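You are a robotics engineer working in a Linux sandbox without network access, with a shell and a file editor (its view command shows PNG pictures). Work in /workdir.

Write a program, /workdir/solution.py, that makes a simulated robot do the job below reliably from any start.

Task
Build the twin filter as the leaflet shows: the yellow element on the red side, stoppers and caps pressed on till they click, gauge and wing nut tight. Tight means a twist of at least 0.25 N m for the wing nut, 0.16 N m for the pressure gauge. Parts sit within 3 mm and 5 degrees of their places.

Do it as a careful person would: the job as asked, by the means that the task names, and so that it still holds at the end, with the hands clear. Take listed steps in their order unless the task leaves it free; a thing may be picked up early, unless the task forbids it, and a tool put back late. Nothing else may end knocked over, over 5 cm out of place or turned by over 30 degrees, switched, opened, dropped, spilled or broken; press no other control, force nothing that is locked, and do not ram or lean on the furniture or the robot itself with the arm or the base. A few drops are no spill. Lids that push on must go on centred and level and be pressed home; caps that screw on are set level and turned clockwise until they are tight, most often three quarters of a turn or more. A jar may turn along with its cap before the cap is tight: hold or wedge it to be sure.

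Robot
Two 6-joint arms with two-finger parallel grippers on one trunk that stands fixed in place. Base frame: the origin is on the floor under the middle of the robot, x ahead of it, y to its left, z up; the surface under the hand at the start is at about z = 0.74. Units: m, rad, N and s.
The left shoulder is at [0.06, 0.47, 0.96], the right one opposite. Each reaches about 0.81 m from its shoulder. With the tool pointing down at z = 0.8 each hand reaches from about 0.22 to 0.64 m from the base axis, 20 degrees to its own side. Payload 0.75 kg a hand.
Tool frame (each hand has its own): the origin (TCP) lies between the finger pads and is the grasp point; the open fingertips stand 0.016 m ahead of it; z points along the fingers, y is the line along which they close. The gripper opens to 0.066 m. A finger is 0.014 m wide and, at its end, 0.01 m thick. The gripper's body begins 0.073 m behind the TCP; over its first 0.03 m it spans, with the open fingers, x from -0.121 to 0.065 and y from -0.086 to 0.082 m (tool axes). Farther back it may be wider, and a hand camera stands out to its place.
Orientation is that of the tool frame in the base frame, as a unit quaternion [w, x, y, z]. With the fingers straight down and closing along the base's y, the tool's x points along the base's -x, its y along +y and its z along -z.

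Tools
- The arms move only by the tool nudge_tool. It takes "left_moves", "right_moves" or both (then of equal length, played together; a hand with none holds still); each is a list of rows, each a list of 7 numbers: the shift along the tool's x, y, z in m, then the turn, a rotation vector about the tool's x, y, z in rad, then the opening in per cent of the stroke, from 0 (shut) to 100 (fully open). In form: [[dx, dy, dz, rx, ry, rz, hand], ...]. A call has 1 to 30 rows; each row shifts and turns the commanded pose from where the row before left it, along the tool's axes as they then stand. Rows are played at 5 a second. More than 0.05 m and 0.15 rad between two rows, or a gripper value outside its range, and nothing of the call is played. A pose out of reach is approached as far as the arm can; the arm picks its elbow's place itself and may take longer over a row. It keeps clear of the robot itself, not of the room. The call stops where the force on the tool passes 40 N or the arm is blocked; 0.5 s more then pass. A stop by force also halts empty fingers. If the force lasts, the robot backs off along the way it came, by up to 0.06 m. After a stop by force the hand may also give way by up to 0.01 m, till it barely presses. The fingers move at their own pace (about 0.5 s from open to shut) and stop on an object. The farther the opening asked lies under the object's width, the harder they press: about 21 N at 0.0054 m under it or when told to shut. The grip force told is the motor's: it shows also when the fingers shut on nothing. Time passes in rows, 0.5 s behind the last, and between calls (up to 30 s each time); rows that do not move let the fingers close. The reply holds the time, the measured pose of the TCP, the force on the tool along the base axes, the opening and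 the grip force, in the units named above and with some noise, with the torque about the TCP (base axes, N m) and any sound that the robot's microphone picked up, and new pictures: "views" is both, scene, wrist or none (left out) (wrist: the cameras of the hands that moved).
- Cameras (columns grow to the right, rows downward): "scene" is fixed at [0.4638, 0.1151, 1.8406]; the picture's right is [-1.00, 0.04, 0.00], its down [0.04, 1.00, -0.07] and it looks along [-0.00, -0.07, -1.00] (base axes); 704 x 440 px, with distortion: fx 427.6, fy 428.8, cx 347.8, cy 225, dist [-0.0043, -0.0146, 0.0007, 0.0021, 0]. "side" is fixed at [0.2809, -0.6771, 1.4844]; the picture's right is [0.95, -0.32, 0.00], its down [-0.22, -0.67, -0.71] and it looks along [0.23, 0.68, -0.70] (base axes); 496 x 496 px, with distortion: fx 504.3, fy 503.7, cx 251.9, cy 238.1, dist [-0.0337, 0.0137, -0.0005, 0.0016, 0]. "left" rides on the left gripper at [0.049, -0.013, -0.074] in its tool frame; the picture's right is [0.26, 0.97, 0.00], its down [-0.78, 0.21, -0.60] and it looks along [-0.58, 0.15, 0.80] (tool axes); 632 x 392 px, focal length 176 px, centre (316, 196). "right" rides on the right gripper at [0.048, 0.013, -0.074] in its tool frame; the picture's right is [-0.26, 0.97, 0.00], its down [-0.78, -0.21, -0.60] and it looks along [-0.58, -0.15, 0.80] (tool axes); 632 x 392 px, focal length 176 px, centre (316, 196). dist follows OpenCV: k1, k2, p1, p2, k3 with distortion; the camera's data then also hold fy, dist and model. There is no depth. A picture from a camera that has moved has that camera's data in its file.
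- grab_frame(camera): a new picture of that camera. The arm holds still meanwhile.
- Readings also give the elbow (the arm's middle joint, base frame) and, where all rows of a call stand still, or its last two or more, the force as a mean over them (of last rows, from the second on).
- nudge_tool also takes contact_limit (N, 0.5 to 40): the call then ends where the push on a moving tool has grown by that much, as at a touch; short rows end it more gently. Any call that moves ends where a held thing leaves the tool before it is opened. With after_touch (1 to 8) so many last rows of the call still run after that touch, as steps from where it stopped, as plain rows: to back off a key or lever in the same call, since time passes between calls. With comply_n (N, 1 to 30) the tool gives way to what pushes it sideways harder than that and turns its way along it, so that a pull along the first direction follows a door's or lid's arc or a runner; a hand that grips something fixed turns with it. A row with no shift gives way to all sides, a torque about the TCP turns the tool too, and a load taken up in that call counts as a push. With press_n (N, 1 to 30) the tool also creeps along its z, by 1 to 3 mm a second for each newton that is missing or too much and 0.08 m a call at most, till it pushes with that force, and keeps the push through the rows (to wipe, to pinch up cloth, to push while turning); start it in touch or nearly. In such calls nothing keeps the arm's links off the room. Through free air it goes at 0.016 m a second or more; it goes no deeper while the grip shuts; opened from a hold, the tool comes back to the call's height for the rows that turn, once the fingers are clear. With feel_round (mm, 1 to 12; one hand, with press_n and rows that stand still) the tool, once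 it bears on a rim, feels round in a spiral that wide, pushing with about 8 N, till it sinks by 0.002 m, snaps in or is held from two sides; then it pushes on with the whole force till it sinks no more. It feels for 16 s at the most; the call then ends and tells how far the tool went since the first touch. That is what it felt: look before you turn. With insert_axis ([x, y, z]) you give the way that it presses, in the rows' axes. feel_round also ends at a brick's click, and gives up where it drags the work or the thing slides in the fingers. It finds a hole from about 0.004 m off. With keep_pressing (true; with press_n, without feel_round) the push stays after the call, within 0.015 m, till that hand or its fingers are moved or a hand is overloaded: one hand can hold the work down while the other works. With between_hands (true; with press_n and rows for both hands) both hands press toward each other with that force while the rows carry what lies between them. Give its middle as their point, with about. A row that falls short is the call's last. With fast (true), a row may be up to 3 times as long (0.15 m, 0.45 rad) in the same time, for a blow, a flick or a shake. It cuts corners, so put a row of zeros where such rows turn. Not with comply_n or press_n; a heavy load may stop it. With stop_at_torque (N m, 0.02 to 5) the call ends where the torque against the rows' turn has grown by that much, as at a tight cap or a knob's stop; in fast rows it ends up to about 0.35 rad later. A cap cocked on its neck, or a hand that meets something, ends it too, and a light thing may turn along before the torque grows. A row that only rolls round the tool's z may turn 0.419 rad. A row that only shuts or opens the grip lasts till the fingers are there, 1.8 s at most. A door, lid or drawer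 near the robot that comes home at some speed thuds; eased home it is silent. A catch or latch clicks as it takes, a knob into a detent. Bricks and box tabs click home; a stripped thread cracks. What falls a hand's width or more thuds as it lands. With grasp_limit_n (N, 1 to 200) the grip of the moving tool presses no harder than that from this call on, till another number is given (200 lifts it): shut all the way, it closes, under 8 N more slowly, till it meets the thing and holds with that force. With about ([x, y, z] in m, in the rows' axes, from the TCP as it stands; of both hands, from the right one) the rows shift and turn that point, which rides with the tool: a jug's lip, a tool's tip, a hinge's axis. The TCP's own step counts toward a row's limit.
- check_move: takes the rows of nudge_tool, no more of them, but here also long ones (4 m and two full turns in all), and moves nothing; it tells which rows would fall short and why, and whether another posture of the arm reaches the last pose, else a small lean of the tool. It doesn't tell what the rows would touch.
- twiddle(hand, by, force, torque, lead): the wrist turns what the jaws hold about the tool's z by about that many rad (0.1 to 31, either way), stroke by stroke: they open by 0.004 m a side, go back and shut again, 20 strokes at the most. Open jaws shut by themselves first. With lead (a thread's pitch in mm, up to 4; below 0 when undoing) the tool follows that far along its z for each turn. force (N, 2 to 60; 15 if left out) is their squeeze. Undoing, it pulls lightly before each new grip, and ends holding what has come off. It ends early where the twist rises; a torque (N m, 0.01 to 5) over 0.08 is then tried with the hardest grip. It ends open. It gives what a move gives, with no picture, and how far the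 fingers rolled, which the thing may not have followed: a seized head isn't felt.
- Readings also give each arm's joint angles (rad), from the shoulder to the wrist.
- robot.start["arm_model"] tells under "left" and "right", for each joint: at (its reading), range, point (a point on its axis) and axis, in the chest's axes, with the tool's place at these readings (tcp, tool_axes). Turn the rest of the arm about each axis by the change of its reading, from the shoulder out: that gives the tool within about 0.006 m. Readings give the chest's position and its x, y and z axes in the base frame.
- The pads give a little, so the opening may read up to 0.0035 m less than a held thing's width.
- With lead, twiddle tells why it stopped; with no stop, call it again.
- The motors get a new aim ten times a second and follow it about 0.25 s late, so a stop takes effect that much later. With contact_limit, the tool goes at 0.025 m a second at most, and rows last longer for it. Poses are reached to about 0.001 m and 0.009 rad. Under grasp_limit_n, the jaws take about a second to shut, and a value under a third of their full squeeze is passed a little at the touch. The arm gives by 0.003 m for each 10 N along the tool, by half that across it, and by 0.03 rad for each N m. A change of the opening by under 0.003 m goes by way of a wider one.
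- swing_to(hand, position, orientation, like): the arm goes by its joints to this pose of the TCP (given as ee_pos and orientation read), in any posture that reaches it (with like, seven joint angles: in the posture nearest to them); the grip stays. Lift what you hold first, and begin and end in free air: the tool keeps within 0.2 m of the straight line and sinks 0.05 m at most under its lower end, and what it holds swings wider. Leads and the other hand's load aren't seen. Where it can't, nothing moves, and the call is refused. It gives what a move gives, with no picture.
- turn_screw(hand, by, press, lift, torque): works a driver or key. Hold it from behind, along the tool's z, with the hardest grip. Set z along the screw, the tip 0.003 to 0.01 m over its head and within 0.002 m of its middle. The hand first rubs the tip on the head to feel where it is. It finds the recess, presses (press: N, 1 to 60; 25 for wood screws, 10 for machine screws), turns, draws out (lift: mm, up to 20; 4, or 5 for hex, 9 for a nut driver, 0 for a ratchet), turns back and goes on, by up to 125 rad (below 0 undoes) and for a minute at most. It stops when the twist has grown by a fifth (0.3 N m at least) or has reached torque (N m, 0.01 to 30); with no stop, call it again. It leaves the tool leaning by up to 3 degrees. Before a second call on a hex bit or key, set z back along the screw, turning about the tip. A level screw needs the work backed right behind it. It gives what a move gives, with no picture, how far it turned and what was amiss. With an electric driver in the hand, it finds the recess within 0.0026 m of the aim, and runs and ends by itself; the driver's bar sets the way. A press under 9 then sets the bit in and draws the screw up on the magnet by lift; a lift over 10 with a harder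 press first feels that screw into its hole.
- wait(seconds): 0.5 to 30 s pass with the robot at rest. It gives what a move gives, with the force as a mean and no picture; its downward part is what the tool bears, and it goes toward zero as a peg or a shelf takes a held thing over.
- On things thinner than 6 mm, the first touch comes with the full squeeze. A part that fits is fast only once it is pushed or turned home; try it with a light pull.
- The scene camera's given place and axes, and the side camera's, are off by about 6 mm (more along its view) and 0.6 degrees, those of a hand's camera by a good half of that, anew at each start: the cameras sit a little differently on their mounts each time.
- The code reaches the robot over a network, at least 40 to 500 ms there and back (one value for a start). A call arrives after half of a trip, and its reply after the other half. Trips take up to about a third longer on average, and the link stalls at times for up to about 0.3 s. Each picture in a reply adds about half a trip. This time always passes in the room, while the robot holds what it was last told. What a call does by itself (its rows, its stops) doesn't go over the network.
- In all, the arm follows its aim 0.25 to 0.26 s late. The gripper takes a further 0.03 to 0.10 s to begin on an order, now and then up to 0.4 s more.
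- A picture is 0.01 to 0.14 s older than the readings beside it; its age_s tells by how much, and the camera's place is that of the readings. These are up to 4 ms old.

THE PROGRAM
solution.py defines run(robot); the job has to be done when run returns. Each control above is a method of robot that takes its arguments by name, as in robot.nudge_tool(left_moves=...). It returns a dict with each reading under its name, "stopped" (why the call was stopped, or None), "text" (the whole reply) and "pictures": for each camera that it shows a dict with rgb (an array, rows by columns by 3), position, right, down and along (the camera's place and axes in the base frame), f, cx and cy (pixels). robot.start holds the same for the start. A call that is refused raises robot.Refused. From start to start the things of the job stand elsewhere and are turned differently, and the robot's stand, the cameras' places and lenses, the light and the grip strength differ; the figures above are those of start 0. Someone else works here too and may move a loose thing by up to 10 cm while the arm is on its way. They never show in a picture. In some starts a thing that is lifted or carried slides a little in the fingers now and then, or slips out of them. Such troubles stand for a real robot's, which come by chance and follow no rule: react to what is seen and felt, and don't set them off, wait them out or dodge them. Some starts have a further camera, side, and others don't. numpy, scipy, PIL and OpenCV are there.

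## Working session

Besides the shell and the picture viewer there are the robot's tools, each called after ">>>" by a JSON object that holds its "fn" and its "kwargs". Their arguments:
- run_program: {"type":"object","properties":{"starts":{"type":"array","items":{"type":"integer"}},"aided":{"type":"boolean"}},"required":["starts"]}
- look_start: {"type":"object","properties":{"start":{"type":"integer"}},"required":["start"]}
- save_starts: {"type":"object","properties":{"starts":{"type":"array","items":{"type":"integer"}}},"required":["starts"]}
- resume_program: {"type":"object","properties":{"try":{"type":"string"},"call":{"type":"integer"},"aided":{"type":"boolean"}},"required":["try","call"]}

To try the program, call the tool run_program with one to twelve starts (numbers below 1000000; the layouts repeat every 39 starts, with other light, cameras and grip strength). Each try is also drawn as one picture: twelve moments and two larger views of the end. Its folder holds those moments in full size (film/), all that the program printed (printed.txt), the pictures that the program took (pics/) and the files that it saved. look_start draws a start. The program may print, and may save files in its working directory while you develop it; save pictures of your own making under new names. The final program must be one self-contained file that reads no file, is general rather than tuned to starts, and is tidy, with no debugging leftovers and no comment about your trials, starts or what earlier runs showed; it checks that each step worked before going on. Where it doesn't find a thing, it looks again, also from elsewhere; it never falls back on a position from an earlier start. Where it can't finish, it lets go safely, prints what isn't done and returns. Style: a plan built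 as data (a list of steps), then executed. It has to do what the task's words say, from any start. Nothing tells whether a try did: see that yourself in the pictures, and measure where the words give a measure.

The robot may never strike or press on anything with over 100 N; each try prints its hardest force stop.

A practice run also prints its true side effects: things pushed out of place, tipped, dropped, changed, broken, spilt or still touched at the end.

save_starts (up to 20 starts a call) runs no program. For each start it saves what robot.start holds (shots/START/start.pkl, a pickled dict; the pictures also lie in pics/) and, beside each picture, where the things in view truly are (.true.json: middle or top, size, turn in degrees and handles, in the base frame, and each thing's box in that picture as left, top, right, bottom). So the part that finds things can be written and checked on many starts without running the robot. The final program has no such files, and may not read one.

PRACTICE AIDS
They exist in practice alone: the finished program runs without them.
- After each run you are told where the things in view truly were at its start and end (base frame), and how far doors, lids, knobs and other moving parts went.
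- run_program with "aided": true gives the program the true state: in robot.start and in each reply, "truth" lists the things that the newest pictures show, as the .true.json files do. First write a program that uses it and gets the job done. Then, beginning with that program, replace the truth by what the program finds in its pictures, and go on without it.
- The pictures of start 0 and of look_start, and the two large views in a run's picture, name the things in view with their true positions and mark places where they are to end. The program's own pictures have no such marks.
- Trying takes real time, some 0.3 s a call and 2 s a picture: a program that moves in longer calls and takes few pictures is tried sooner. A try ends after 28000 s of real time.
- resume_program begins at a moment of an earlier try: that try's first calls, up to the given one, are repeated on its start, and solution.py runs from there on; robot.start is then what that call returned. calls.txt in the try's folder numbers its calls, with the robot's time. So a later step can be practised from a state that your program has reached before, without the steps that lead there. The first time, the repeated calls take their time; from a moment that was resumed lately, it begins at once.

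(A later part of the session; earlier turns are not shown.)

```bash
cd /workdir; cat src/i_cell.py
```

```text
from h_grasps import *  #dev


# ---------------------------------------------------------------- the work place

PARKED = np.array([0.6, -0.6, 1.9, 0, 1.75, 0])
CLUTTER = Shape(slabs=[(box(150, 900, -900, 900), 700, 935)], pitch=300)
LOOSE_THINGS = Shape(slabs=[(box(150, 900, -900, 900), 700, 865)], pitch=300)


def upright(pose):
    return frame((*pose[:2, 3], TABLE), rot_z(heading(pose[:3, 0])))


def turned_cov(pose, cov):
    """A twist covariance given along the pose's axes, along the base axes."""
    axes = np.kron(np.eye(2), pose[:3, :3])
    return axes @ cov @ axes.T


class Cell:
    """What the robot knows of its work place, and the moves and looks that keep it up to date."""

    def __init__(self, robot):
        self.robot = robot
        self.arms = [Arm(robot, side) for side in SIDES]
        self.rng = np.random.default_rng(0)
        self.base = self.calibration = self.scene = self.earlier = None
        self.fixtures, self.parts, self.table = [], [], np.zeros(SPOTS.shape[:2], bool)
        self.handled, self.misses = set(), []

    def other(self, arm):
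        return self.arms[1 - self.arms.index(arm)]

    def bodies(self, skip=()):
        parts = [part for part in self.parts if part not in skip and all(part is not arm.part for arm in self.arms)]
        return [(BASE, self.base)] + self.fixtures + [(part.kind.shape, part.pose) for part in parts]

    def space(self, arm, skip=(), extra=(), alone=False):
        """The arm's free space without some parts or with extra bodies; alone, with the other arm parked."""
        other = self.other(arm)
        joints = self.parked(other) if alone else other.joints
        return Space(arm, other.linkage.links(joints[None]), self.bodies(skip) + list(extra))

    def move_base(self, pose):
        self.base = upright(pose)
        for part in self.parts:
            if part.step:
                part.pose = self.base @ part.on_base

    def see_base(self, arm, picture):
        """Fits the base in a picture of this hand, if it is in view, and takes that as its place; gives its pose."""
        doubt, views = self.calibration.doubt(arm), self.views([picture], BASE, self.base)
        if len(visible_edges(views[0], BASE, self.base)[0]) < 25:
            return self.base
        for slack, tries in ((spread((2, 2, 0.3), (0.1, 0.1, 0.8)), 600), (spread((10, 10, 0.5), (0.2, 0.2, 6)), 5000)):
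            fit = locate(views, BASE, self.base, doubt + slack, tries=tries)
            self.robot.say('  base %.2f %d' % (fit.score, fit.count), tw(offset(self.base, fit.pose)))  #dev
            if fit.score > 0.42:
                self.move_base(fit.pose)
                return fit.pose
        raise Lost("the base is not where it was")

    def floor(self, points):
        """The height of the table, board or base under each point."""
        return floor_under([(BASE, self.base)] + self.fixtures[1:], points * (1, 1, 0) + UP * TABLE)

    def inland(self):
        """For each spot, how far it lies from the table's edge."""
        return cv2.distanceTransform(np.pad(self.table.astype(np.uint8), 1), cv2.DIST_L2, 5)[1:-1, 1:-1] * VOXEL

    def grounded(self, part):
        """The part's pose, raised in the likeliest way where it lies in what it stands on."""
        points = apply(part.pose, part.kind.shape.points)
        depth = self.floor(points).min() - points[:, 2].min()
        return nudged(part.pose, part.cov[2] / part.cov[2, 2] * np.clip(depth, 0, 5 * MM))

    def go(self, arm, joints, close=Space.FAR):
        """Takes the arm to these joints by a free route, and on from wherever it falls short."""
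        space, load = self.space(arm), load_balls(arm.part.kind, arm.held) if arm.part else None
        space.close = close
        for allowed in (15, 15, 20, 25):
            arm.follow(space.route(joints, max(arm.opening, arm.jaws), load))
            miss = offset(arm.pose, arm.linkage.forward(joints))
            if norm(miss[:3]) < allowed * MM and norm(miss[3:]) < 5 * DEG and arm.play.sure():
                return
            self.robot.say('  SHORT', tw(miss), arm.play.sure())  #dev
        raise Trouble(f"the {arm.side} arm does not get where it is sent")

    def parked(self, arm):
        return PARKED * (-arm.signs[0], 1, 1, 1, 1, 1)

    def park(self, arm):
        if np.abs(arm.joints - self.parked(arm)).max() > 0.1:
            self.go(arm, self.parked(arm))

    def look(self, arm):
        """A picture from the hand's camera, placed by the calibration."""
        arm.stay(views="wrist")
        picture = Picture(arm.reply["pictures"][arm.side])
        picture.pose = arm.pose @ arm.mount
        picture.screens = [(finger_shape(round(arm.opening * 500)), arm.pose)]
        return picture

    def look_down(self):
        """A picture from the scene camera, placed by the survey once that is done."""
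        picture = Picture(self.robot.grab_frame(camera="scene")["pictures"]["scene"])
        picture.pose = picture.pose if self.scene is None else self.scene
        return picture

    def views(self, pictures, shape, pose):
        """The pictures, screened by what is known to be in the way of this body."""
        held = [(arm.part.kind.shape, arm.pose @ arm.held) for arm in self.arms if arm.part]
        return [picture.among(self.bodies() + held, shape, pose) for picture in pictures]

    def calibrate(self, arm, count=8):
        """Shows the base to the hand's camera in the postures that teach the most."""
        calibration, rng, base = self.calibration, np.random.default_rng(0), self.base
        origins = np.c_[base[:2, 3] + rng.uniform(-0.3, 0.3, (1500, 2)), rng.uniform(0.97, 1.06, 1500)]
        azimuths, rolls = rng.uniform(-math.pi, math.pi, (2, 1500))
        stands = arm.solve(frames(origins, pointing(azimuths, rng.uniform(0, 55 * DEG, 1500)) @ turns(2, rolls)))
        stands = stands[(arm.room(stands) > 0.1) & (np.abs(stands[:, 3]) < 1.3)]
        stands = stands[self.space(arm).clearance(stands, STROKE) > 0.02]
        marks = apply(base, np.array([(x, y, 25) for x in (-100, 0, 100) for y in (-50, 50)]) * MM)
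        stands = [joints for joints in stands if self.sees(arm, joints, marks).sum() >= len(marks) - 1]
        taken = 0
        for attempt in range(min(2 * count, len(stands))):
            merits = [calibration.gain(arm, joints) - 0.6 * np.abs(joints - arm.joints).max() for joints in stands]
            self.go(arm, stands.pop(int(np.argmax(merits))))
            picture = self.look(arm)
            cov = 1.5 * calibration.doubt(arm) + spread(2, 0.4)
            fit = locate([picture], BASE, calibration.base, cov, tries=4000 if taken < 3 else 800)
            fit = refine([picture], BASE, fit.pose, fit.pose, spread(20, 5), (0.9, 0.6))
            self.robot.say(arm.side, 'cal score %.2f %d' % (fit.score, fit.count), tw(offset(calibration.base, fit.pose)))  #dev
            if fit.score > 0.42:
                calibration.add(arm, fit)
                taken += 1
            if taken == count:
                return
        raise Trouble(f"the {arm.side} hand's camera does not see the base well enough")

    @staticmethod
    def sees(arm, joints, points):
        """Which of the points the hand's camera would see past its open fingers."""
        local = apply(inverse(arm.linkage.forward(joints)), points)
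        seen = apply(inverse(arm.mount), local)
        inside = (np.abs(seen[:, :2]) < (1.5, 0.95) * seen[:, 2:]).all(1) & (seen[:, 2] > 0.05)
        return inside & ~finger_shape(33).hides(local, arm.mount[:3, 3])

    def overview(self, count=3):
        """Pictures of the whole table from both hands, each time from other places."""
        rng, pictures = self.rng, []
        spots = np.mgrid[0.2:0.76:0.05, -0.65:0.66:0.05, TABLE:TABLE + 1].reshape(3, -1).T
        spots = spots[BASE.distance(apply(inverse(self.base), spots)) > 0.01]
        known = np.full(len(spots), 0.1)
        for arm in self.arms:
            origins = rng.uniform((0.25, -0.1, 0.9), (0.62, 0.6, 1.02), (1200, 3)) * (1, -arm.signs[0], 1)
            azimuths, rolls = rng.uniform(-math.pi, math.pi, (2, 1200))
            stands = arm.solve(frames(origins, pointing(azimuths, rng.uniform(0, 55 * DEG, 1200)) @ turns(2, rolls)))
            stands = stands[(arm.room(stands) > 0.1) & (np.abs(stands[:, 3]) < 1.3)]
            space = self.space(arm, extra=[(LOOSE_THINGS, np.eye(4))])
            stands = stands[space.clearance(stands, STROKE) > 0.025]
            cameras = arm.linkage.forward(stands) @ arm.mount
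            rays = spots - cameras[:, None, :3, 3]
            depths = (rays * cameras[:, None, :3, 2]).sum(2).clip(0.05)
            details = (0.25 / depths) ** 2 * (rays[..., 2] / np.linalg.norm(rays, axis=2)) ** 2
            details = details.clip(0, 1.5) * [self.sees(arm, joints, spots) for joints in stands]
            for _ in range(count):
                merits = np.log(known + details).mean(1) - 0.015 * np.abs(stands - arm.joints).max(1)
                best = int(np.argmax(merits))
                known, details[best] = known + details[best], 0
                arm.jaws = STROKE
                arm.follow(space.route(stands[best], STROKE))
                pictures.append(self.look(arm))
            arm.follow(space.route(self.parked(arm), STROKE))
        return pictures

    def loose(self):
        return [part for part in self.parts if part.step is None]

    def adopt(self, part, step):
        """Counts a part that has dropped into the step's place as laid there; tells whether it has."""
        on_seat = inverse(self.base @ step.seat) @ levelled(part.kind, part.pose)
        if part.kind is step.kind and norm(on_seat[:3, 3]) < 3 * MM and tilt(on_seat) < 5 * DEG:
            part.step, part.on_base, part.done = step, step.seat @ frame(axes=rot_z(heading(on_seat[:3, 0]))), True
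        return part.done

    def missing(self):
        return [kind for kind in KINDS if self.lacks(kind)]

    def lacks(self, kind):
        return sum(part.kind.name == kind.name for part in self.parts) < kind.count

    def gone(self, pictures, part):
        """Whether the pictures show the part's place well, and the part is not there."""
        shape = part.kind.shape
        fit = refine(self.views(pictures, shape, part.pose), shape, part.pose, part.pose, spread(2.5, (1, 1, 1.5)))
        self.robot.gone(part, fit)  #dev
        return fit.score < 0.33 - part.faintness and fit.count > 0.3 * len(shape.points)

    def check(self, picture, parts):
        """Raises Lost where the picture shows that one of these parts has left its place."""
        for part in parts:
            if not part.doubted and self.gone([picture], part):
                part.doubted = True
                raise Lost(f"the {part.kind.name} seems to have moved")

    def search(self, pictures, least, on_base=False, glare=False):
        """Adds the missing parts that the pictures show with at least that merit, beside or on the base.

        Only a part that has been in a hand can have fallen on the base; the ports there look like caps.
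        With glare, pale paint counts too, but only on the mat.
        """
        kinds = [kind for kind in self.missing() if kind in self.handled or not on_base]
        if not kinds:
            return
        base, low = (BASE, self.base), SPOTS + UP * 4 * MM
        covers = [body for body in self.bodies() if body[0] not in BOARDS + (BASE,) * on_base]
        allowed = gap_to([base], low) < 0.02 if on_base else gap_to([base, self.fixtures[0]], low) > 5 * MM
        if glare:
            allowed &= gap_to([base] + self.fixtures, low) > 0.015
        for step in PLAN:
            if step.kind.shape is CAP_SHAPE:
                allowed &= np.linalg.norm((SPOTS - (self.base @ step.seat)[:3, 3])[..., :2], axis=2) > 0.022
        found, table = find_parts(pictures, kinds, [base] + self.fixtures[1:], covers, allowed, glare)
        self.table |= table
        self.admit(found, least)

    def search_changes(self, pictures, least):
        """Adds the missing parts that lie where the last picture, from the scene camera, differs from the earlier one."""
        patches = changed_patches(self.earlier, pictures[-1], self.table) if self.earlier else []
        found = [entry for kind in self.missing() for pixels in patches
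                 for entry in fit_in_patch(kind, pictures, self.bodies(), pixels)]
        self.admit([(merit, part) for merit, part in found if part.kind in self.handled
                    or self.floor(part.middle[None])[0] < TABLE + BLOCK_TOP - MM], least)

    def admit(self, found, least):
        """Takes in the best of the found parts that are missing and could lie as they were found."""
        found = [(merit - 0.12 * min(2, self.misses_at(part)), part) for merit, part in found]
        for merit, part in sorted(found, key=lambda entry: -entry[0]):
            part.pose = self.grounded(part)
            points = apply(part.pose, part.kind.shape.points)
            off_table = np.linalg.norm((SPOTS[self.table] - part.middle)[:, :2], axis=1).min(initial=1) > 0.03
            free = not (off_table or (points[:, 2] < self.floor(points) - 3 * MM).mean() > 0.2
                        or sunk_in(part, BASE, self.base) or any(overlap(part, known) for known in self.parts))
            self.robot.found(merit, part, merit > least and free and self.lacks(part.kind), least)  #dev
            if merit > least and free and self.lacks(part.kind):
                self.parts.append(part)

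    def misses_at(self, part):
        return sum(miss.kind is part.kind and norm(miss.middle - part.middle) < 0.012 for miss in self.misses)

    def give_up(self, part):
        """Forgets a part that was not to be had as it was thought to lie, so that it is looked for anew."""
        self.parts.remove(part)
        self.misses.append(part)

    def sort_out(self, pictures):
        """Keeps the parts that the pictures still show in their places and looks for the others."""
        gone = [part for part in self.parts if self.gone(pictures, part)]
        self.parts = [part for part in self.parts if part not in gone]
        self.search(pictures, 0.9)
        self.search_changes(pictures, 0.8)
        self.search(pictures, 0.7)
        for part in gone:
            if part.step and self.lacks(part.kind):
                self.parts.append(part)
        self.search(pictures, 0.8, on_base=True)
        self.search(pictures, 0.78, glare=True)
        self.search(pictures, 0.58)
        self.earlier = self.earlier or pictures[-1]
        self.misses = [miss for miss in self.misses if not self.lacks(miss.kind)]

    def glance(self):
        """Checks from above that all parts are in their places and keeps that picture, to tell changes by."""
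        picture = self.look_down()
        self.check(picture, self.parts)
        self.earlier = picture

    def take_stock(self):
        """Finds the base and all parts anew; both arms start and end parked."""
        picture = self.look_down()
        fit = locate(self.views([picture], BASE, self.base), BASE, self.base, spread((5, 5, 1), (0.1, 0.1, 3)))
        self.robot.say('  scene base %.2f' % fit.score, tw(offset(self.base, fit.pose)))  #dev
        if fit.score < 0.42:
            x, y = self.base[:2, 3]
            fit = max(fit, scan(picture, BASE, (x - 0.13, x + 0.13, y - 0.13, y + 0.13)), key=Fit.merit)
        self.move_base(fit.pose)
        self.robot.tag('overview')  #dev
        pictures = self.overview()
        self.robot.tag('scene2')  #dev
        self.sort_out(pictures + [self.look_down()])
        self.robot.stock()  #dev

    def survey(self):
        """Finds the base and the fixtures from above and calibrates both arms on the base."""
        for arm in self.arms:
            arm.follow(Space.between(arm.joints, self.parked(arm), 0.04))
        picture = self.look_down()
        seen = scan(picture, BASE, (0.24, 0.66, -0.36, 0.36)).pose
        facing = (-120 * DEG, -60 * DEG)
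        fixtures = [(shape, scan(picture, shape, area, facing, 4).pose) for shape, area in (
            (LEAFLET, (0.54, 0.88, -0.3, 0.3)), (BOARDS[0], (0.24, 0.56, 0.08, 0.48)), (BOARDS[1], (0.24, 0.56, -0.48, -0.08)))]
        self.base = upright(seen)
        self.fixtures = [(LEAFLET, upright(fixtures[0][1])), (CLUTTER, np.eye(4))]
        self.calibration = Calibration(self.arms, self.base)
        for arm in self.arms:
            self.calibrate(arm)
            self.park(arm)
        self.base = self.calibration.base
        self.scene = self.base @ inverse(seen) @ picture.pose
        self.fixtures = [(shape, upright(self.base @ inverse(seen) @ pose)) for shape, pose in fixtures]
```

```bash
cd /workdir; cat src/j_handling.py
```

```text
from i_cell import *  #dev


# ---------------------------------------------------------------- handling one part

SNUG, SLIPPED = spread((1.2, 0.6, 1.2), (0.7, 0.8, 0.7)), spread((4, 0.6, 4), (1.2, 10, 1.2))
NOTCH, WRIST_ROLL = 2.5 * DEG, np.eye(6)[5]


def push(tool, held, force):
    """The wrench at the TCP that presses a held part down."""
    return np.r_[-UP * force, np.cross(tool[:3, :3] @ held[:3, 3], -UP * force)]


class Hand:
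    """Picks parts up with one arm, puts them down and fits them, watching with the hand's camera."""

    def __init__(self, cell, arm):
        self.cell, self.arm = cell, arm
        self.say = cell.robot.say  #dev

    def reach(self, pose):
        self.cell.go(self.arm, self.arm.solve(pose))

    # ---- picking up

    def choose_grasp(self, part, wanted, stay):
        """The cheapest grasp, given what each grip and lean will cost later, as (grip, tool, part in the tool).

        With stay it is one near the hand; where grasps have missed before, chance has a say. A lying
        nut is taken as low as can be, since its wings may touch the table.
        """
        cell, arm, pose = self.cell, self.arm, levelled(part.kind, part.pose)
        space, tools = cell.space(arm), pose @ approach_table(part.kind)
        costs = rate_picks(space, part.kind, pose) + wanted[..., None]
        if stay:
            costs += 2 * np.linalg.norm(tools[..., :3, :3] - arm.pose[:3, :3], axis=(-1, -2))
        else:
            costs += cell.misses_at(part) * cell.rng.uniform(0, 4, costs.shape)
        if not np.isfinite(costs.min()):
            raise Trouble(f"the {part.kind.name} offers no grasp")
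        best = np.unravel_index(costs.argmin(), costs.shape)
        grip = part.kind.grips[best[0]]
        gap = space.clearance(arm.solve(tools[best])[None], gape(grip))[0]
        raised = UP * (max(-4 * MM, 0.8 * MM - gap) if part.kind is NUT and abs(pose[2, 2]) < 0.7 else max(0, -gap))
        self.say('  grasp', best[0], 'lean %.0f az %d cost %.1f raised %.1f' % (LEANS[best[1]] / DEG, best[2], costs[best], raised[2] * 1e3))  #dev
        return grip, shifted(tools[best], raised), inverse(shifted(pose @ grasp_table(part.kind)[best], raised)) @ pose

    def sight(self, part):
        """Fits a loose part in a new picture and checks those near it; gives how far that moved it."""
        cell, shape, before = self.cell, part.kind.shape, part.middle
        picture = cell.look(self.arm)
        views, close = cell.views([picture], shape, part.pose), part.cov + spread((1.2, 1.2, 0.3), (0.2, 0.2, 0.1))
        wide = close + spread((4, 4, 2), (5, 5, 0.1 if part.kind.round and math.sin(tilt(part.pose)) < 0.3 else 5))
        fit, jumped = track(views, shape, part.pose, close, wide)
        fit = vetted(part.kind, views, fit)
        self.say('  sight %.2f %d sur %.0f' % (fit.score, fit.count, fit.surprise), jumped, tw(offset(part.pose, fit.pose)))  #dev
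        if fit.score < 0.35 - part.faintness or fit.surprise > 35:
            cell.give_up(part)
            raise Lost(f"the {part.kind.name} is not where it was")
        part.pose, part.cov = fit.pose, fit.cov + spread(0.4, 0.15)
        part.pose = cell.grounded(part)
        rival = rival_fit(part.kind, views, fit)
        rival and self.say('  rival %.2f %d merits %.1f %.1f tilt %.0f' % (rival.score, rival.count, fit.merit(), rival.merit(), tilt(rival.pose) / DEG))  #dev
        if rival and rival.merit() > 1.15 * fit.merit() + 0.3:
            part.pose, part.cov = rival.pose, rival.cov + spread(1, 0.5)
            raise Trouble(f"the {part.kind.name} lies in another way")
        cell.check(picture, [near for near in cell.loose() if near is not part and norm(near.middle - before) < 0.2])
        return norm(part.middle - before)

    def approach(self, part, wanted):
        """Brings the open hand just over the part, till two looks agree on where that is."""
        arm = self.arm
        for look in range(5):
            grip, tool, held = self.choose_grasp(part, wanted, stay=look > 0)
            arm.jaws = gape(grip)
            over = part.top - apply(tool, PAD)[2] + 6 * MM
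            stands = [shifted(tool, UP * (over + rise * MM)) for rise in ((7,) if look else (40, 28, 16))]
            joints = arm.solve(np.array(stands))
            usable = (arm.room(joints) > 0) & (self.cell.space(arm).clearance(joints, arm.jaws) > 3 * MM)
            self.reach(stands[usable.argmax() if usable.any() else -1])
            if self.sight(part) < 3 * MM and look:
                grip, tool, held = self.choose_grasp(part, wanted, stay=True)
                arm.jaws = gape(grip)
                self.reach(shifted(tool, UP * (over + 3 * MM)))
                arm.settle(shifted(tool, UP * (over + 3 * MM)), 1.5 * MM, PAD, 3)
                return grip, tool, held, over
        raise Lost(f"the {part.kind.name} does not keep still")

    def sink_to(self, tool):
        """Goes down to a pose close by, making up for the joints' friction; the fingertips may touch down early."""
        arm, tips = self.arm, apply(tool, FINGERTIP)[None]
        near = 0.8 if tips[0, 2] - self.cell.floor(tips)[0] < 3.5 * MM else 2
        for sink, allowed in ((-2, 0), (0, near), (1.5, near), (3, 2), (5, 3), (7, 4)):
            arm.glide(shifted(tool, -UP * sink * MM), free=False)
            short = (arm.pose[2, 3] - tool[2, 3]) / MM
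            if short < allowed or (arm.strained and sink >= 0):
                break
        for rise in (-0.5, 0.5):
            if arm.pose[2, 3] < tool[2, 3] - 2.3 * MM:
                arm.glide(shifted(tool, UP * rise * MM), free=False)
        self.say('  at grasp', sink, tw(offset(tool, arm.pose)), 'STRAINED' * arm.strained)  #dev
        if arm.strained or sink >= 3:
            arm.relax(np.zeros(6))
        if short > 4:
            raise Lost(f"the {arm.side} fingers met something")

    def take_hold(self, part, grip, tool, held):
        """Goes to the grasp from close by and shuts the jaws on the part."""
        arm = self.arm
        self.sink_to(tool)
        miss = inverse(arm.pose) @ tool
        try:
            arm.grip(0, grasp_limit_n=200)
            arm.stay(2)
            self.say('  gripped %.1f force %.1f' % (arm.opening * 1e3, arm.reply[arm.side + '_grasp_force']))  #dev
            if not grip.fits(arm.opening):
                raise Lost(f"the jaws did not close on the {part.kind.name}")
        except Trouble:
            arm.grip(max(gape(grip), arm.opening + GAPE))
            raise
        self.cell.handled.add(part.kind)
        in_plane = offset(frame(PAD), miss @ frame(PAD)) * (1, 0, 1, 0, 1, 0)
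        arm.part, arm.held = part, nudged(frame(PAD), in_plane) @ frame(-PAD) @ held
        arm.grasp = arm.held

    def pick(self, part, grip, tool, held, over):
        try:
            self.take_hold(part, grip, tool, held)
        except Lost:
            self.cell.give_up(part)
            raise
        self.arm.lift(over + 15 * MM)
        self.see_held(self.cell.look(self.arm))

    def see_held(self, picture):
        """Fits the held part in the picture, as it may have slid in the fingers."""
        arm, about_pad = self.arm, lever(self.arm.grasp[:3, 3] - PAD)
        close, wide = (turned_cov(arm.pose, about_pad @ cov @ about_pad.T) for cov in (SNUG, SLIPPED))
        axis = (arm.pose @ arm.grasp)[:3, 2]
        wide[3:, 3:] += np.outer(axis, axis) * (8 * DEG) ** 2 * (arm.part.kind is NUT)
        fit, slid = track([picture], arm.part.kind.shape, arm.pose @ arm.grasp, close, wide)
        self.say('  held %.2f %d' % (fit.score, fit.count), slid and 'SLID', tw(offset(arm.grasp, inverse(arm.pose) @ fit.pose)), 'op %.1f' % (arm.opening * 1e3))  #dev
        if fit.score < 0.33 or not self.holds():
            raise Lost(f"the {arm.part.kind.name} does not sit in the fingers as it should")
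        arm.held = inverse(arm.pose) @ fit.pose
        if slid:
            arm.grasp = arm.held

    def holds(self):
        """Whether the jaws are shut on their part, not on nothing or on a post that it has slid down."""
        arm = self.arm
        in_the_open = gap_to(self.cell.bodies(), apply(arm.pose, PAD)[None])[0] > 4 * MM
        return any(grip.fits(arm.opening) for grip in arm.part.kind.grips) or (arm.opening > 3 * MM and in_the_open)

    def topple(self, part, tool):
        """Tips a yoke that stands on its edge over with a rising push, to the side where there is more room."""
        cell, arm = self.cell, self.arm
        cell.parts.remove(part)
        ends = [shifted(tool, way * 0.045 * tool[:3, 1]) for way in (-1, 1)]
        lying = [apply(shifted(part.pose, way * 0.02 * tool[:3, 1]), YOKE.shape.points + UP * 3 * MM) for way in (-1, 1)]
        rooms = (cell.space(arm).clearance(arm.solve(np.array(ends)), STROKE).clip(None, 5 * MM)
                 + [gap_to(cell.bodies(), points).clip(None, 5 * MM).mean() / 2 for points in lying])
        self.sink_to(tool)
        push_over = (ends[rooms.argmax()] - tool)[:3, 3]
        for share, rise in ((0.55, 0), (1, 12)):
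            arm.glide(shifted(tool, share * push_over + UP * rise * MM), pitch=5 * MM, free=False)
        arm.lift(0.04)

    def rake(self, part, tool):
        """Pushes a part with the shut fingers, which start at this pose behind it."""
        cell, arm = self.cell, self.arm
        arm.jaws, way = 0.0, unit((part.middle - apply(tool, FINGERTIP)) * (1, 1, 0))
        self.reach(shifted(tool, UP * (part.top - apply(tool, FINGERTIP)[2] + 0.015)))
        cell.parts.remove(part)
        arm.glide(shifted(tool, UP * 6 * MM))
        self.sink_to(tool)
        for share in np.linspace(0.2, 1, 5):
            arm.glide(shifted(tool, share * RAKE * way), pitch=5 * MM, free=False)
            if arm.strained or norm((arm.pose - tool)[:2, 3]) < share * RAKE - 12 * MM:
                break
        arm.glide(shifted(arm.pose, -5 * MM * way), free=False)
        arm.lift(0.04)

    # ---- setting down

    def goal(self, seat, height):
        """The tool pose that holds the part at that height over the seat."""
        now = self.arm.pose @ self.arm.held
        axes = rot(turn_between(now[:3, 2], seat[:3, 2])) @ now[:3, :3]
        if self.arm.part.kind is YOKE:
            axes = max((seat[:3, :3], seat[:3, :3] @ rot_z(math.pi)), key=lambda way: way[:, 0] @ now[:3, 0])
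        return frame(seat[:3, 3] + UP * height, axes) @ inverse(self.arm.held)

    def height(self, seat):
        return (self.arm.pose @ self.arm.held)[2, 3] - seat[2, 3]

    def askew(self):
        return norm(turn_between((self.arm.pose @ self.arm.held)[:3, 2], UP)) > 8 * DEG

    def ease(self, goal, sways):
        """Glides to a pose close by; with sways the hand rolls to and fro meanwhile, so that rubber does not catch."""
        arm = self.arm
        if sways:
            rolls = np.linspace(-1, 1, 9) * 3 * DEG / max(math.sin(tilt(goal)), 0.75)
            gaps = self.cell.space(arm).clearance(arm.solve(goal) + np.outer(rolls, WRIST_ROLL), arm.opening)
            rolls, path = rolls[gaps > min(gaps[4], 2.5 * MM) - 0.5 * MM], arm.line(goal, 0.5 * MM)
            path[:-1] += np.outer(np.resize(rolls[[0, -1]], len(path) - 1), WRIST_ROLL)
            arm.follow(path, free=False)
        else:
            arm.glide(goal, free=False)
        if not self.holds():
            raise Lost(f"the {arm.part.kind.name} has slipped out")

    def lower(self, seat, start, end, sways=False):
        """Lowers the part in small steps till it is held up."""
        for aim in np.r_[np.arange(start, end + MM, -3 * MM), end]:
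            self.ease(self.goal(seat, aim), sways)
            self.log(seat, 'to %.0f' % (aim * 1e3))  #dev
            if self.height(seat) > aim + (2 if self.arm.strained else 3.5 if sways else 5.5) * MM:
                break

    def let_go(self):
        """Eases off and opens the jaws; the part stays where it was held."""
        arm = self.arm
        arm.relax(push(arm.pose, arm.held, 2))
        arm.part.pose, arm.part.cov = arm.pose @ arm.held, spread(2, 1)
        arm.part = None
        arm.grip(arm.opening + 11 * MM)

    def withdraw(self, part):
        self.arm.lift(part.top - apply(self.arm.pose, PAD)[2] + 0.02)

    def placings(self, place):
        """The tool poses that would set the held part down at this place, and their costs."""
        arm = self.arm
        return rate_placings(self.cell.space(arm), arm.part.kind, place, inverse(arm.held), arm.opening, 0.01)

    def put_down(self, place, watch=True):
        """Sets the held part on the table at this place."""
        part, (tools, costs) = self.arm.part, self.placings(place)
        if not np.isfinite(costs.min()):
            raise Trouble(f"the {part.kind.name} cannot be set down there as it is held")
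        self.reach(shifted(tools[costs.argmin()], UP * 0.02))
        if watch:
            self.see_held(self.cell.look(self.arm))
        self.arm.glide(self.goal(place, 10 * MM))
        self.lower(place, 5 * MM, -4 * MM)
        self.let_go()
        part.pose, part.cov = shifted(place, (part.pose - place)[:3, 3] * (1, 1, 0)), spread((3, 3, 0.5), (0.5, 0.5, 2))
        self.withdraw(part)

    # ---- fitting on the base

    def see_seat(self, step):
        """Looks at the held part and at what it goes on; gives the seat's pose."""
        cell, picture = self.cell, self.cell.look(self.arm)
        self.see_held(picture)
        base = cell.see_base(self.arm, picture)
        seat = base @ step.seat
        for below in cell.parts:
            if below.kind is step.onto and below.step and below.step.place[0] == step.place[0]:
                pose, shape = base @ below.on_base, below.kind.shape
                fit = locate(cell.views([picture], shape, pose), shape, pose, spread((1, 1, 0.7), (0.8, 0.8, 0.1)), tries=400)
                self.say('  onto %.2f %d' % (fit.score, fit.count), tw(offset(seat, fit.pose @ inverse(pose) @ seat)))  #dev
                if fit.score > 0.35:
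                    seat = fit.pose @ inverse(pose) @ seat
        return seat

    def bring(self, step):
        """Carries the held part to just over its seat."""
        arm, space = self.arm, self.cell.space(self.arm)
        for slack in (2 * MM, 5 * MM):
            tools, costs = rate_fittings(space, step, self.cell.base, inverse(arm.held), arm.opening, slack)
            if np.isfinite(costs.min()):
                return self.reach(shifted(tools[costs.argmin()], UP * (step.mouths[0] + 12) * MM))
        raise Trouble(f"the {step.kind.name} cannot be fitted as it is held")

    def line_up(self, step, height, aside):
        """Centres the part at that height over its seat, shifted aside; gives that shifted seat."""
        for look in range(7):
            seat = shifted(self.see_seat(step), aside)
            miss = offset(self.arm.pose @ self.arm.held, self.goal(seat, height) @ self.arm.held)
            self.log(seat, 'hover')  #dev
            sideways = norm(miss[:2]) + 0.5 * step.kind.shape.reach * abs(miss[5])
            if (look and sideways < (0.5 + 0.1 * look) * MM and abs(miss[2]) < 3 * MM) or look == 6 or self.askew():
                return seat
            self.arm.glide(self.goal(seat, height + 2 * MM * (sideways > 2 * MM)))

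    def pass_mouth(self, step, mouth, later):
        """Takes the part through a mouth, down to the later one; where it catches, lifts it and tries again.

        Gives the seat's pose, or None if the part does not pass or has turned in the fingers.
        """
        floor, sways = max(later + 6, mouth - 20) if later else step.rest, step.sways and not later
        for attempt in range(6):
            aside = rot_z(2.4 * attempt)[:, 0] * 0.5 * MM * math.sqrt(max(0, attempt - 1))
            seat = self.line_up(step, (mouth + 4) * MM, aside)
            if self.askew():
                break
            self.lower(seat, mouth * MM, (floor if later else floor - 4) * MM, sways)
            back = self.goal(seat, (mouth + 5) * MM)
            if sways:
                self.see_held(self.cell.look(self.arm))
                self.log(seat, 'seen')  #dev
            if self.height(seat) < min(floor + 4 + attempt * sways, (floor + mouth) / 2) * MM and not self.askew():
                return seat
            self.say('  STUCK')  #dev
            self.ease(back, sways)
        return None

    def insert(self, step):
        """Brings the part down to where it rests by itself; gives the seat's pose."""
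        for _ in range(2):
            self.bring(step)
            self.arm.heard.clear()
            for mouth, later in zip(step.mouths, step.mouths[1:] + (0,)):
                seat = self.pass_mouth(step, mouth, later)
                if seat is None:
                    break
            else:
                return seat
            self.say('  DRAW OUT')  #dev
            self.arm.lift((step.mouths[0] + 12) * MM - self.height(self.cell.base @ step.seat))
        raise Trouble(f"the {step.kind.name} does not go on")

    def clicked(self):
        """Whether the last sound of a catch was that of its taking hold."""
        sounds = [sound for sound in self.arm.heard if any(word in sound for word in ("snap", "click", "pop"))]
        return bool(sounds) and "pop" not in sounds[-1]

    def press(self, seat):
        """Presses harder and harder till the part clicks."""
        arm, tool = self.arm, self.goal(seat, -2.5 * MM)
        for force in range(3, 22, 3):
            arm.follow([arm.solve(tool)], wrench=push(tool, arm.held, force))
            self.log(seat, 'F %d' % force)  #dev
            if self.clicked():
                return
        raise Trouble(f"the {arm.part.kind.name} does not click")

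    def leave_on(self, step, seat, height=0.0):
        """Lets go of the part as one that is on the base."""
        part = self.arm.part
        yaw = heading((inverse(seat) @ self.arm.pose @ self.arm.held)[:3, 0])
        part.step, part.on_base = step, step.seat @ frame(UP * height, rot_z(yaw))
        self.let_go()
        self.cell.move_base(self.cell.base)

    def inspect(self, part):
        """Looks whether a part that was let go sits in its place; if not, it counts as loose again."""
        cell, shape, picture = self.cell, part.kind.shape, self.cell.look(self.arm)
        pose, yaw = cell.see_base(self.arm, picture) @ part.on_base, 0.1 if part.kind.round else 3
        fit, off = track(cell.views([picture], shape, pose), shape, pose, spread(1, (1, 1, yaw)), spread((3, 3, 6), (9, 9, yaw)))
        miss = inverse(pose) @ fit.pose
        self.say('  inspect %.2f %d' % (fit.score, fit.count), off, tw(offset(pose, fit.pose)))  #dev
        askew = tilt(miss) > (12 if part.kind is RING else 7) * DEG
        if fit.score < 0.3 or askew or norm(apply(miss, shape.middle) - shape.middle) > 4.5 * MM:
            part.step, part.done, part.pose, part.cov = None, False, fit.pose, fit.cov + spread(1, 1)
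            raise Lost(f"the {part.kind.name} does not sit in its place")

    # ---- screwing

    def arc(self, step, seat):
        """Joint waypoints, a notch apart, that turn the held part clockwise as far as the arm is free to."""
        arm, turnings = self.arm, frames(np.zeros(3), turns(2, -np.arange(1, 73) * NOTCH))
        path = arm.solve(seat @ turnings @ inverse(seat) @ self.goal(seat, self.height(seat)))
        gaps, rooms = self.cell.space(arm).clearance(path, arm.opening), arm.room(path)
        smooth = np.abs(np.diff(path, axis=0, prepend=path[:1])).max(1) < 0.15
        free = smooth & (gaps > min(step.berth * MM, gaps[0]) - MM) & (rooms > min(0.06, rooms[0]) - 0.01)
        return path[np.cumprod(free).astype(bool)]

    def stroke(self, step, seat, twist):
        """Turns the held part as far as it can or till it takes that twist; gives the angle and whether it did.

        The joints' friction shows in the twist that is read, the more the more the tool leans. Where
        the jaws slip off their grip, the stroke ends too.
        """
        arm, path, high = self.arm, self.arc(step, seat), self.height(seat) > 2.5 * MM
        friction, width, done, hard = 0.08 + 0.25 * math.sin(tilt(arm.pose)), arm.opening, 0, 0
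        while hard < 2 and done < len(path):
            notches = 1 if hard else 2 if done and arm.part.twist > 0.6 * twist else 12 if high else 4
            arm.follow(path[done:done + notches][::-2][::-1], wrench=push(arm.pose, arm.held, 4))
            done = min(done + notches, len(path))
            self.log(seat, 'turn %d tq %.2f' % (round(done * NOTCH / DEG), arm.twist))  #dev
            if arm.opening < width - 4 * MM:
                break
            arm.part.twist = arm.twist - friction
            hard = hard + 1 if arm.part.twist > twist else 0
        return done * NOTCH, hard == 2

    def regrasps(self, part):
        """The grasps on a part on the base that allow a stroke: (cost, grip, tool in the part's frame, run)."""
        arm, space, found = self.arm, self.cell.space(self.arm, [part], alone=True), []
        for grip, table in zip(part.kind.grips, grasp_table(part.kind)):
            tools = frames(np.zeros(3), turns(2, AZIMUTHS)) @ table[:, :1]
            costs = grip.cost + rate_stands(space, part.pose @ tools, gape(grip), (2 * MM,), part.step.berth)
            runs = stroke_runs(arm, part.pose @ tools, costs)
            costs = np.where(runs > 0, costs - 1.9 * runs + 0.7 * np.abs(tools[..., 2, 2] - arm.pose[2, 2]), np.inf)
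            costs[:, (np.abs(np.sin(AZIMUTHS)) > 0.1) & (not part.kind.round)] = np.inf
            best = np.unravel_index(costs.argmin(), costs.shape)
            found.append((costs[best], grip, tools[best], runs[best]))
        return found

    def regrasp(self, part, grip, tool):
        """Takes hold of a part on the base anew; gives its seat, or None if it turns out to point another way."""
        cell, arm, shape = self.cell, self.arm, part.kind.shape
        arm.jaws = gape(grip) if part.kind.round else STROKE
        arm.stay(2)
        cell.go(arm, arm.solve(shifted(part.pose @ tool, UP * 2 * MM)), close=3 * MM)
        picture = cell.look(arm)
        base = cell.see_base(arm, picture)
        pose, doubt = base @ part.on_base, spread((0.5, 0.5, 1.5), (0.3, 0.3, 0.1 if part.kind.round else 8))
        views, yaws = cell.views([picture], shape, pose), [0] if part.kind.round else np.arange(-4, 4) * math.pi / 8
        fit = max((locate(views, shape, pose @ frame(axes=rot_z(yaw)), doubt, 2, 500) for yaw in yaws), key=Fit.merit)
        self.say('  part %.2f' % fit.score, tw(offset(pose, fit.pose)), 'h %.1f' % ((inverse(base @ part.step.seat) @ fit.pose)[2, 3] * 1e3))  #dev
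        if fit.score < 0.3:
            cell.parts.remove(part)
            raise Lost(f"the {part.kind.name} has left its place")
        change = offset(pose, fit.pose) * (0, 0, 1, 0, 0, 1)
        part.on_base = nudged(part.on_base, change)
        cell.move_base(cell.base)
        if abs(change[5]) > 15 * DEG:
            return None
        self.take_hold(part, grip, base @ part.on_base @ tool, inverse(tool))
        return base @ part.step.seat
```

```bash
cd /workdir; cat src/c_arm.py
```

```text
from b_shapes import *  #dev


# ---------------------------------------------------------------- the arms

SHOULDER = np.array([0.06, 0.47, 0.0])
UPPER_ARM = np.array([0.0596, 0.0, 0.3])
FOREARM = 0.3
HAND = 0.1997
STROKE = 0.066
JOINT_LOW = np.array([-2.9, -1.7, 0.42, -2.9, 0.1, -2.97])
JOINT_HIGH = np.array([2.9, 1.17, 2.95, 2.9, 2.14, 2.97])
STIFFNESS = np.array([43.0, 265.0, 227.0, 10.0, 37.0, 10.4])
LINK_WEIGHTS = (7.8, 10.9, 11.3)
ROW_SHIFT, ROW_TURN, MOST_ROWS = 0.045, 0.14, 30
STRAIN = 26.0


class Trouble(Exception):
    """A step did not go as planned; it may be tried again."""


class Lost(Trouble):
    """Things may no longer be where they were thought to be."""


def turns(axis, angles):
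    """A stack of rotations about one of the coordinate axes."""
    cos, sin = np.cos(angles), np.sin(angles)
    a, b = (axis + 1) % 3, (axis + 2) % 3
    stack = np.zeros(np.shape(angles) + (3, 3))
    stack[..., axis, axis] = 1
    stack[..., a, a], stack[..., a, b], stack[..., b, a], stack[..., b, b] = cos, -sin, sin, cos
    return stack


def frames(origins, axes):
    origins = np.asarray(origins, float)
    stack = np.zeros(np.broadcast_shapes(origins.shape[:-1], axes.shape[:-2]) + (4, 4))
    stack[..., :3, :3], stack[..., :3, 3], stack[..., 3, 3] = axes, origins, 1
    return stack


def pointing(azimuth, lean):
    """Tool axes for fingers that point down, leaning towards the azimuth, and close level."""
    return turns(2, azimuth) @ np.diag([-1.0, 1.0, -1.0]) @ turns(1, -np.asarray(lean, float))


class Linkage:
    """The geometry of one arm. Joint vectors and poses may come in stacks."""

    def __init__(self, root):
        self.root, self.shoulder = root, root[:3, 3]

    def links(self, joints):
        """Elbow, wrist, tool pose and the six joint axes."""
        link, axes = self.root[:3, :3], []
        for index, axis in enumerate((2, 1, 1, 2, 1, 2)):
            link = link @ turns(axis, joints[..., index])
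            axes.append(link[..., axis])
            if index == 1:
                elbow = self.shoulder + link @ UPPER_ARM
        wrist = elbow + FOREARM * axes[3]
        return elbow, wrist, frames(wrist + HAND * axes[5], link), np.stack(axes, -2)

    def forward(self, joints):
        return self.links(joints)[2]

    def inverse(self, poses):
        """Joint angles for tool poses, elbow up; a wrist out of reach gives a straight elbow."""
        poses = inverse(self.root) @ poses
        x, y, z = np.moveaxis(poses[..., :3, 3] - HAND * poses[..., :3, 2], -1, 0)
        upper, kink = norm(UPPER_ARM), math.atan2(UPPER_ARM[0], UPPER_ARM[2])
        bend = np.arccos(((x * x + y * y + z * z - upper ** 2 - FOREARM ** 2) / (2 * upper * FOREARM)).clip(-1, 1))
        waist = np.arctan2(y, x)
        lift = np.arctan2(np.hypot(x, y), z) - np.arctan2(FOREARM * np.sin(bend), upper + FOREARM * np.cos(bend))
        rest = np.swapaxes(turns(2, waist) @ turns(1, lift + bend), -1, -2) @ poses[..., :3, :3]
        return np.stack([waist, lift - kink, bend + kink, np.arctan2(rest[..., 1, 2], rest[..., 0, 2]),
                         np.arccos(rest[..., 2, 2].clip(-1, 1)), np.arctan2(rest[..., 2, 1], -rest[..., 2, 0])], -1)

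    def jacobian(self, joints):
        """The tool's twist for each joint's turn, one joint a column."""
        elbow, wrist, tool, axes = self.links(joints)
        pivots = np.array([self.shoulder, self.shoulder, elbow, wrist, wrist, wrist])
        return np.c_[np.cross(axes, tool[:3, 3] - pivots), axes].T

    def burden(self, joints):
        """The torque of the arm's own weight on each joint."""
        elbow, wrist, tool, axes = self.links(joints)
        pivots = np.array([self.shoulder, self.shoulder, elbow, wrist, wrist, wrist])
        centres = (0.24 * self.shoulder + 0.76 * elbow, (elbow + wrist) / 2, apply(tool, (-0.01, 0, -0.11)))
        torque = np.zeros(6)
        for centre, weight, carriers in zip(centres, LINK_WEIGHTS, (2, 3, 6)):
            torque[:carriers] -= weight * np.cross(axes, centre - pivots)[:carriers, 2]
        return torque


class Play:
    """Learns how far each joint's command has to lead the joint, for sag and for friction.

    The lead is: drift + sag * load + sense * (friction + growth * |load|). A Kalman filter keeps
    these terms, and with them the error of the commanded pose, which the robot does not tell.
    """

    def __init__(self):
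        drift, sag = [0, 0, 5e-3, 0, 0, 0], [0, -0.5, -0.5, -0.1, -0.1, 0]
        friction, growth = [3.5e-3, 12e-3, 4e-3, 3.5e-3, 4.5e-3, 3.5e-3], [0, 0.25, 0.3, 0.1, 0.1, 0]
        self.terms = np.r_[drift, sag, friction, growth]
        doubt = np.r_[[0.002] * 3, [0.01] * 3, [3e-3] * 6, [0.2] * 6, 1e-3, 4e-3, 3e-3, [1.5e-3] * 3, [0.1] * 6]
        self.cov = np.diag(doubt ** 2)

    @staticmethod
    def basis(load, sense):
        return np.hstack([np.eye(6), np.diag(load), np.diag(sense), np.diag(sense * np.abs(load))])

    def lead(self, load, sense):
        return self.basis(load, sense) @ self.terms

    def forget_command(self):
        self.cov[:6], self.cov[:, :6] = 0, 0
        self.cov[:6, :6] = spread(5, 1)

    def sure(self):
        return np.trace(self.cov[:3, :3]) < (6 * MM) ** 2

    def learn(self, lead, load, sense, travel, jacobian):
        """Takes in the lead seen after a free move; gives the twist by which the command is off."""
        self.cov[6:12, 6:12] += np.eye(6) * 3e-3 ** 2 * min(1.0, 0.02 + norm(travel))
        basis = self.basis(load, sense)
        rows = np.hstack([-np.linalg.inv(jacobian), basis])
        scatter = np.where(np.abs(travel) > 2e-3, 2e-3, 6e-3)
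        gain = self.cov @ rows.T @ np.linalg.inv(rows @ self.cov @ rows.T + np.diag(scatter ** 2))
        change = gain @ (lead - basis @ self.terms)
        self.cov -= gain @ rows @ self.cov
        self.terms += change[6:]
        return change[:6]


class Arm:
    """Moves one arm along joint paths. Joints and poses are the true ones: readings plus offsets."""

    def __init__(self, robot, side):
        self.robot, self.side = robot, side
        sign = 1 if side == "left" else -1
        self.linkage = self.nominal = Linkage(frame(np.round(robot.start["chest position"], 2) + SHOULDER * (1, sign, 1)))
        self.signs = np.array([-sign, 1, 1, -sign, 1, -sign])
        right, down = np.array([0.256 * sign, 0.9667, 0]), np.array([-0.7757, 0.2056 * sign, -0.5966])
        axes = Rotation.from_matrix(np.array([right, down, np.cross(right, down)]).T).as_matrix()
        self.mount = frame((0.0486, -0.013 * sign, -0.074), axes)
        self.offsets, self.sense, self.play = np.zeros(6), np.zeros(6), Play()
        self.jaws, self.heard = STROKE, []
        self.part = self.held = self.grasp = None
        self.take(robot.start)
        self.command = self.nominal.forward(self.read)

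    def take(self, reply):
        self.reply = reply
        self.read = np.array(reply[self.side + "_joint angles"])[[0, 1, 3, 4, 5, 6]] * self.signs
        self.opening, self.twist = reply[self.side + "_opening"], reply[self.side + "_ft_torque"][2]
        self.strained = norm(reply[self.side + "_contact_force"]) > STRAIN
        self.heard += [line for line in reply["text"].lower().splitlines() if line.startswith("heard")]

    @property
    def joints(self):
        return self.read + self.offsets

    @property
    def pose(self):
        return self.linkage.forward(self.joints)

    def solve(self, poses):
        return self.linkage.inverse(poses)

    def room(self, joints):
        """How far the joints are from the nearest end of their ranges; below 0 out of reach."""
        read = joints - self.offsets
        return np.minimum(np.minimum(read - JOINT_LOW, JOINT_HIGH - read).min(-1), joints[..., 2] - JOINT_LOW[2])

    def aim(self, joints, sense):
        """The joint command under which the arm comes to rest at these joints."""
        return joints - self.offsets + self.play.lead(self.linkage.burden(joints) / STIFFNESS, sense)

    def held_back(self):
        """Whether the tool stands much farther behind its command than the joints' play explains."""
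        lag = offset(self.nominal.forward(self.aim(self.joints, self.sense)), self.command)
        return norm(lag[:3]) > 0.03 or norm(lag[3:]) > 4 * DEG

    def send(self, aims, views="none", **options):
        """Plays joint commands as rows of tool moves; a stop ends them with Trouble."""
        goals = list(self.nominal.forward(np.array(aims)))
        while goals:
            batch = [self.command]
            while goals and len(batch) <= MOST_ROWS:
                twist = offset(batch[-1], goals[0])
                count = math.ceil(max(norm(twist[:3]) / ROW_SHIFT, norm(twist[3:]) / ROW_TURN))
                batch.append(nudged(batch[-1], twist / count) if count > 1 else goals.pop(0))
            steps = [inverse(start) @ end for start, end in zip(batch, batch[1:])]
            rows = [np.r_[step[:3, 3], rotvec(step[:3, :3]), 100 * self.jaws / STROKE].tolist() for step in steps]
            try:
                self.take(self.robot.nudge_tool(**{self.side + "_moves": rows}, views=views, **options))
            except self.robot.Refused as refusal:
                raise Trouble(f"the {self.side} arm refused a move: {refusal}") from refusal
            self.command = batch[-1]
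            if "out of reach" in self.reply["text"] and not self.reply["stopped"]:
                self.command = self.nominal.forward(self.aim(self.joints, self.sense))
                self.play.forget_command()
            if self.reply["stopped"]:
                self.command, self.sense = self.nominal.forward(self.read), np.zeros(6)
                self.play.forget_command()
                raise Lost(f"the {self.side} arm was stopped: {self.reply['stopped']}")

    def follow(self, path, wrench=None, free=True, **options):
        """Goes through the joint waypoints, taking up each joint's play before it turns back.

        A wrench (force and torque about the TCP) is what the tool is to exert meanwhile.
        """
        start = here = self.joints
        aims = []
        for index, goal in enumerate(path):
            moved = np.abs(goal - here) > 1e-3
            sense = np.where(moved, np.sign(goal - here), self.sense)
            if index == 0 and norm(sense - self.sense) > 0 and len(path) > 1:
                aims.append(self.aim(here, sense))
            self.sense, here = sense, np.where(moved, goal, here)
            aims.append(self.aim(goal, sense))
            if wrench is not None:
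                aims[-1] += self.linkage.jacobian(goal).T @ wrench / STIFFNESS
        self.send(aims + aims[-1:] * 2, **options)
        if free and wrench is None and not (self.held_back() and self.play.sure()):
            aimed, reach = self.nominal.inverse(self.command), self.command[:3, 3] - self.nominal.shoulder
            twist = self.play.learn(aimed - self.read, self.linkage.burden(self.joints) / STIFFNESS, self.sense,
                                    self.joints - start, lever(-reach) @ self.nominal.jacobian(aimed))
            self.command = nudged(self.command, lever(reach) @ twist)

    def line(self, goal, pitch=0.01, start=None):
        """Joint waypoints for a straight move of the tool."""
        start = self.pose if start is None else start
        twist = offset(start, goal)
        count = math.ceil(max(norm(twist[:3]), 0.15 * norm(twist[3:]), 1e-6) / pitch)
        return self.solve(np.array([nudged(start, twist * (index + 1) / count) for index in range(count)]))

    def glide(self, goal, pitch=0.01, **options):
        path = self.line(goal, pitch)
        if self.room(path).min() < -0.06:
            raise Trouble(f"the {self.side} arm cannot reach that far")
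        self.follow(path, **options)

    def lift(self, rise):
        """Goes straight up, as far as the arm can; a shoulder that sticks is asked again."""
        goal = shifted(self.pose, UP * rise)
        for _ in range(3):
            path = self.line(goal)
            path = path[np.cumprod(self.room(path) > min(-0.03, self.room(self.joints))).astype(bool)]
            if len(path):
                self.follow(path)
            if self.pose[2, 3] > goal[2, 3] - 8 * MM:
                return

    def settle(self, goal, within=0.8 * MM, point=(0, 0, 0), tries=6):
        """Corrects the pose till that point of the tool is where it should be; gives the miss."""
        for attempt in range(tries + 1):
            miss = norm(apply(goal, point) - apply(self.pose, point))
            if attempt == tries or (miss < within and norm(offset(self.pose, goal)[3:]) < 0.6 * DEG):
                return miss
            self.glide(goal)

    def relax(self, wrench):
        """Takes the strain off the joints where they stand, but for that wrench."""
        self.sense = np.zeros(6)
        self.follow([self.joints], wrench=wrench)

    def stay(self, rows=1, **options):
        self.send([self.nominal.inverse(self.command)] * rows, **options)

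    def grip(self, width, **options):
        """Opens or shuts the jaws where the arm stands and waits till they are there."""
        self.jaws = min(max(width, 0.0), STROKE)
        self.stay(3, **options)
```

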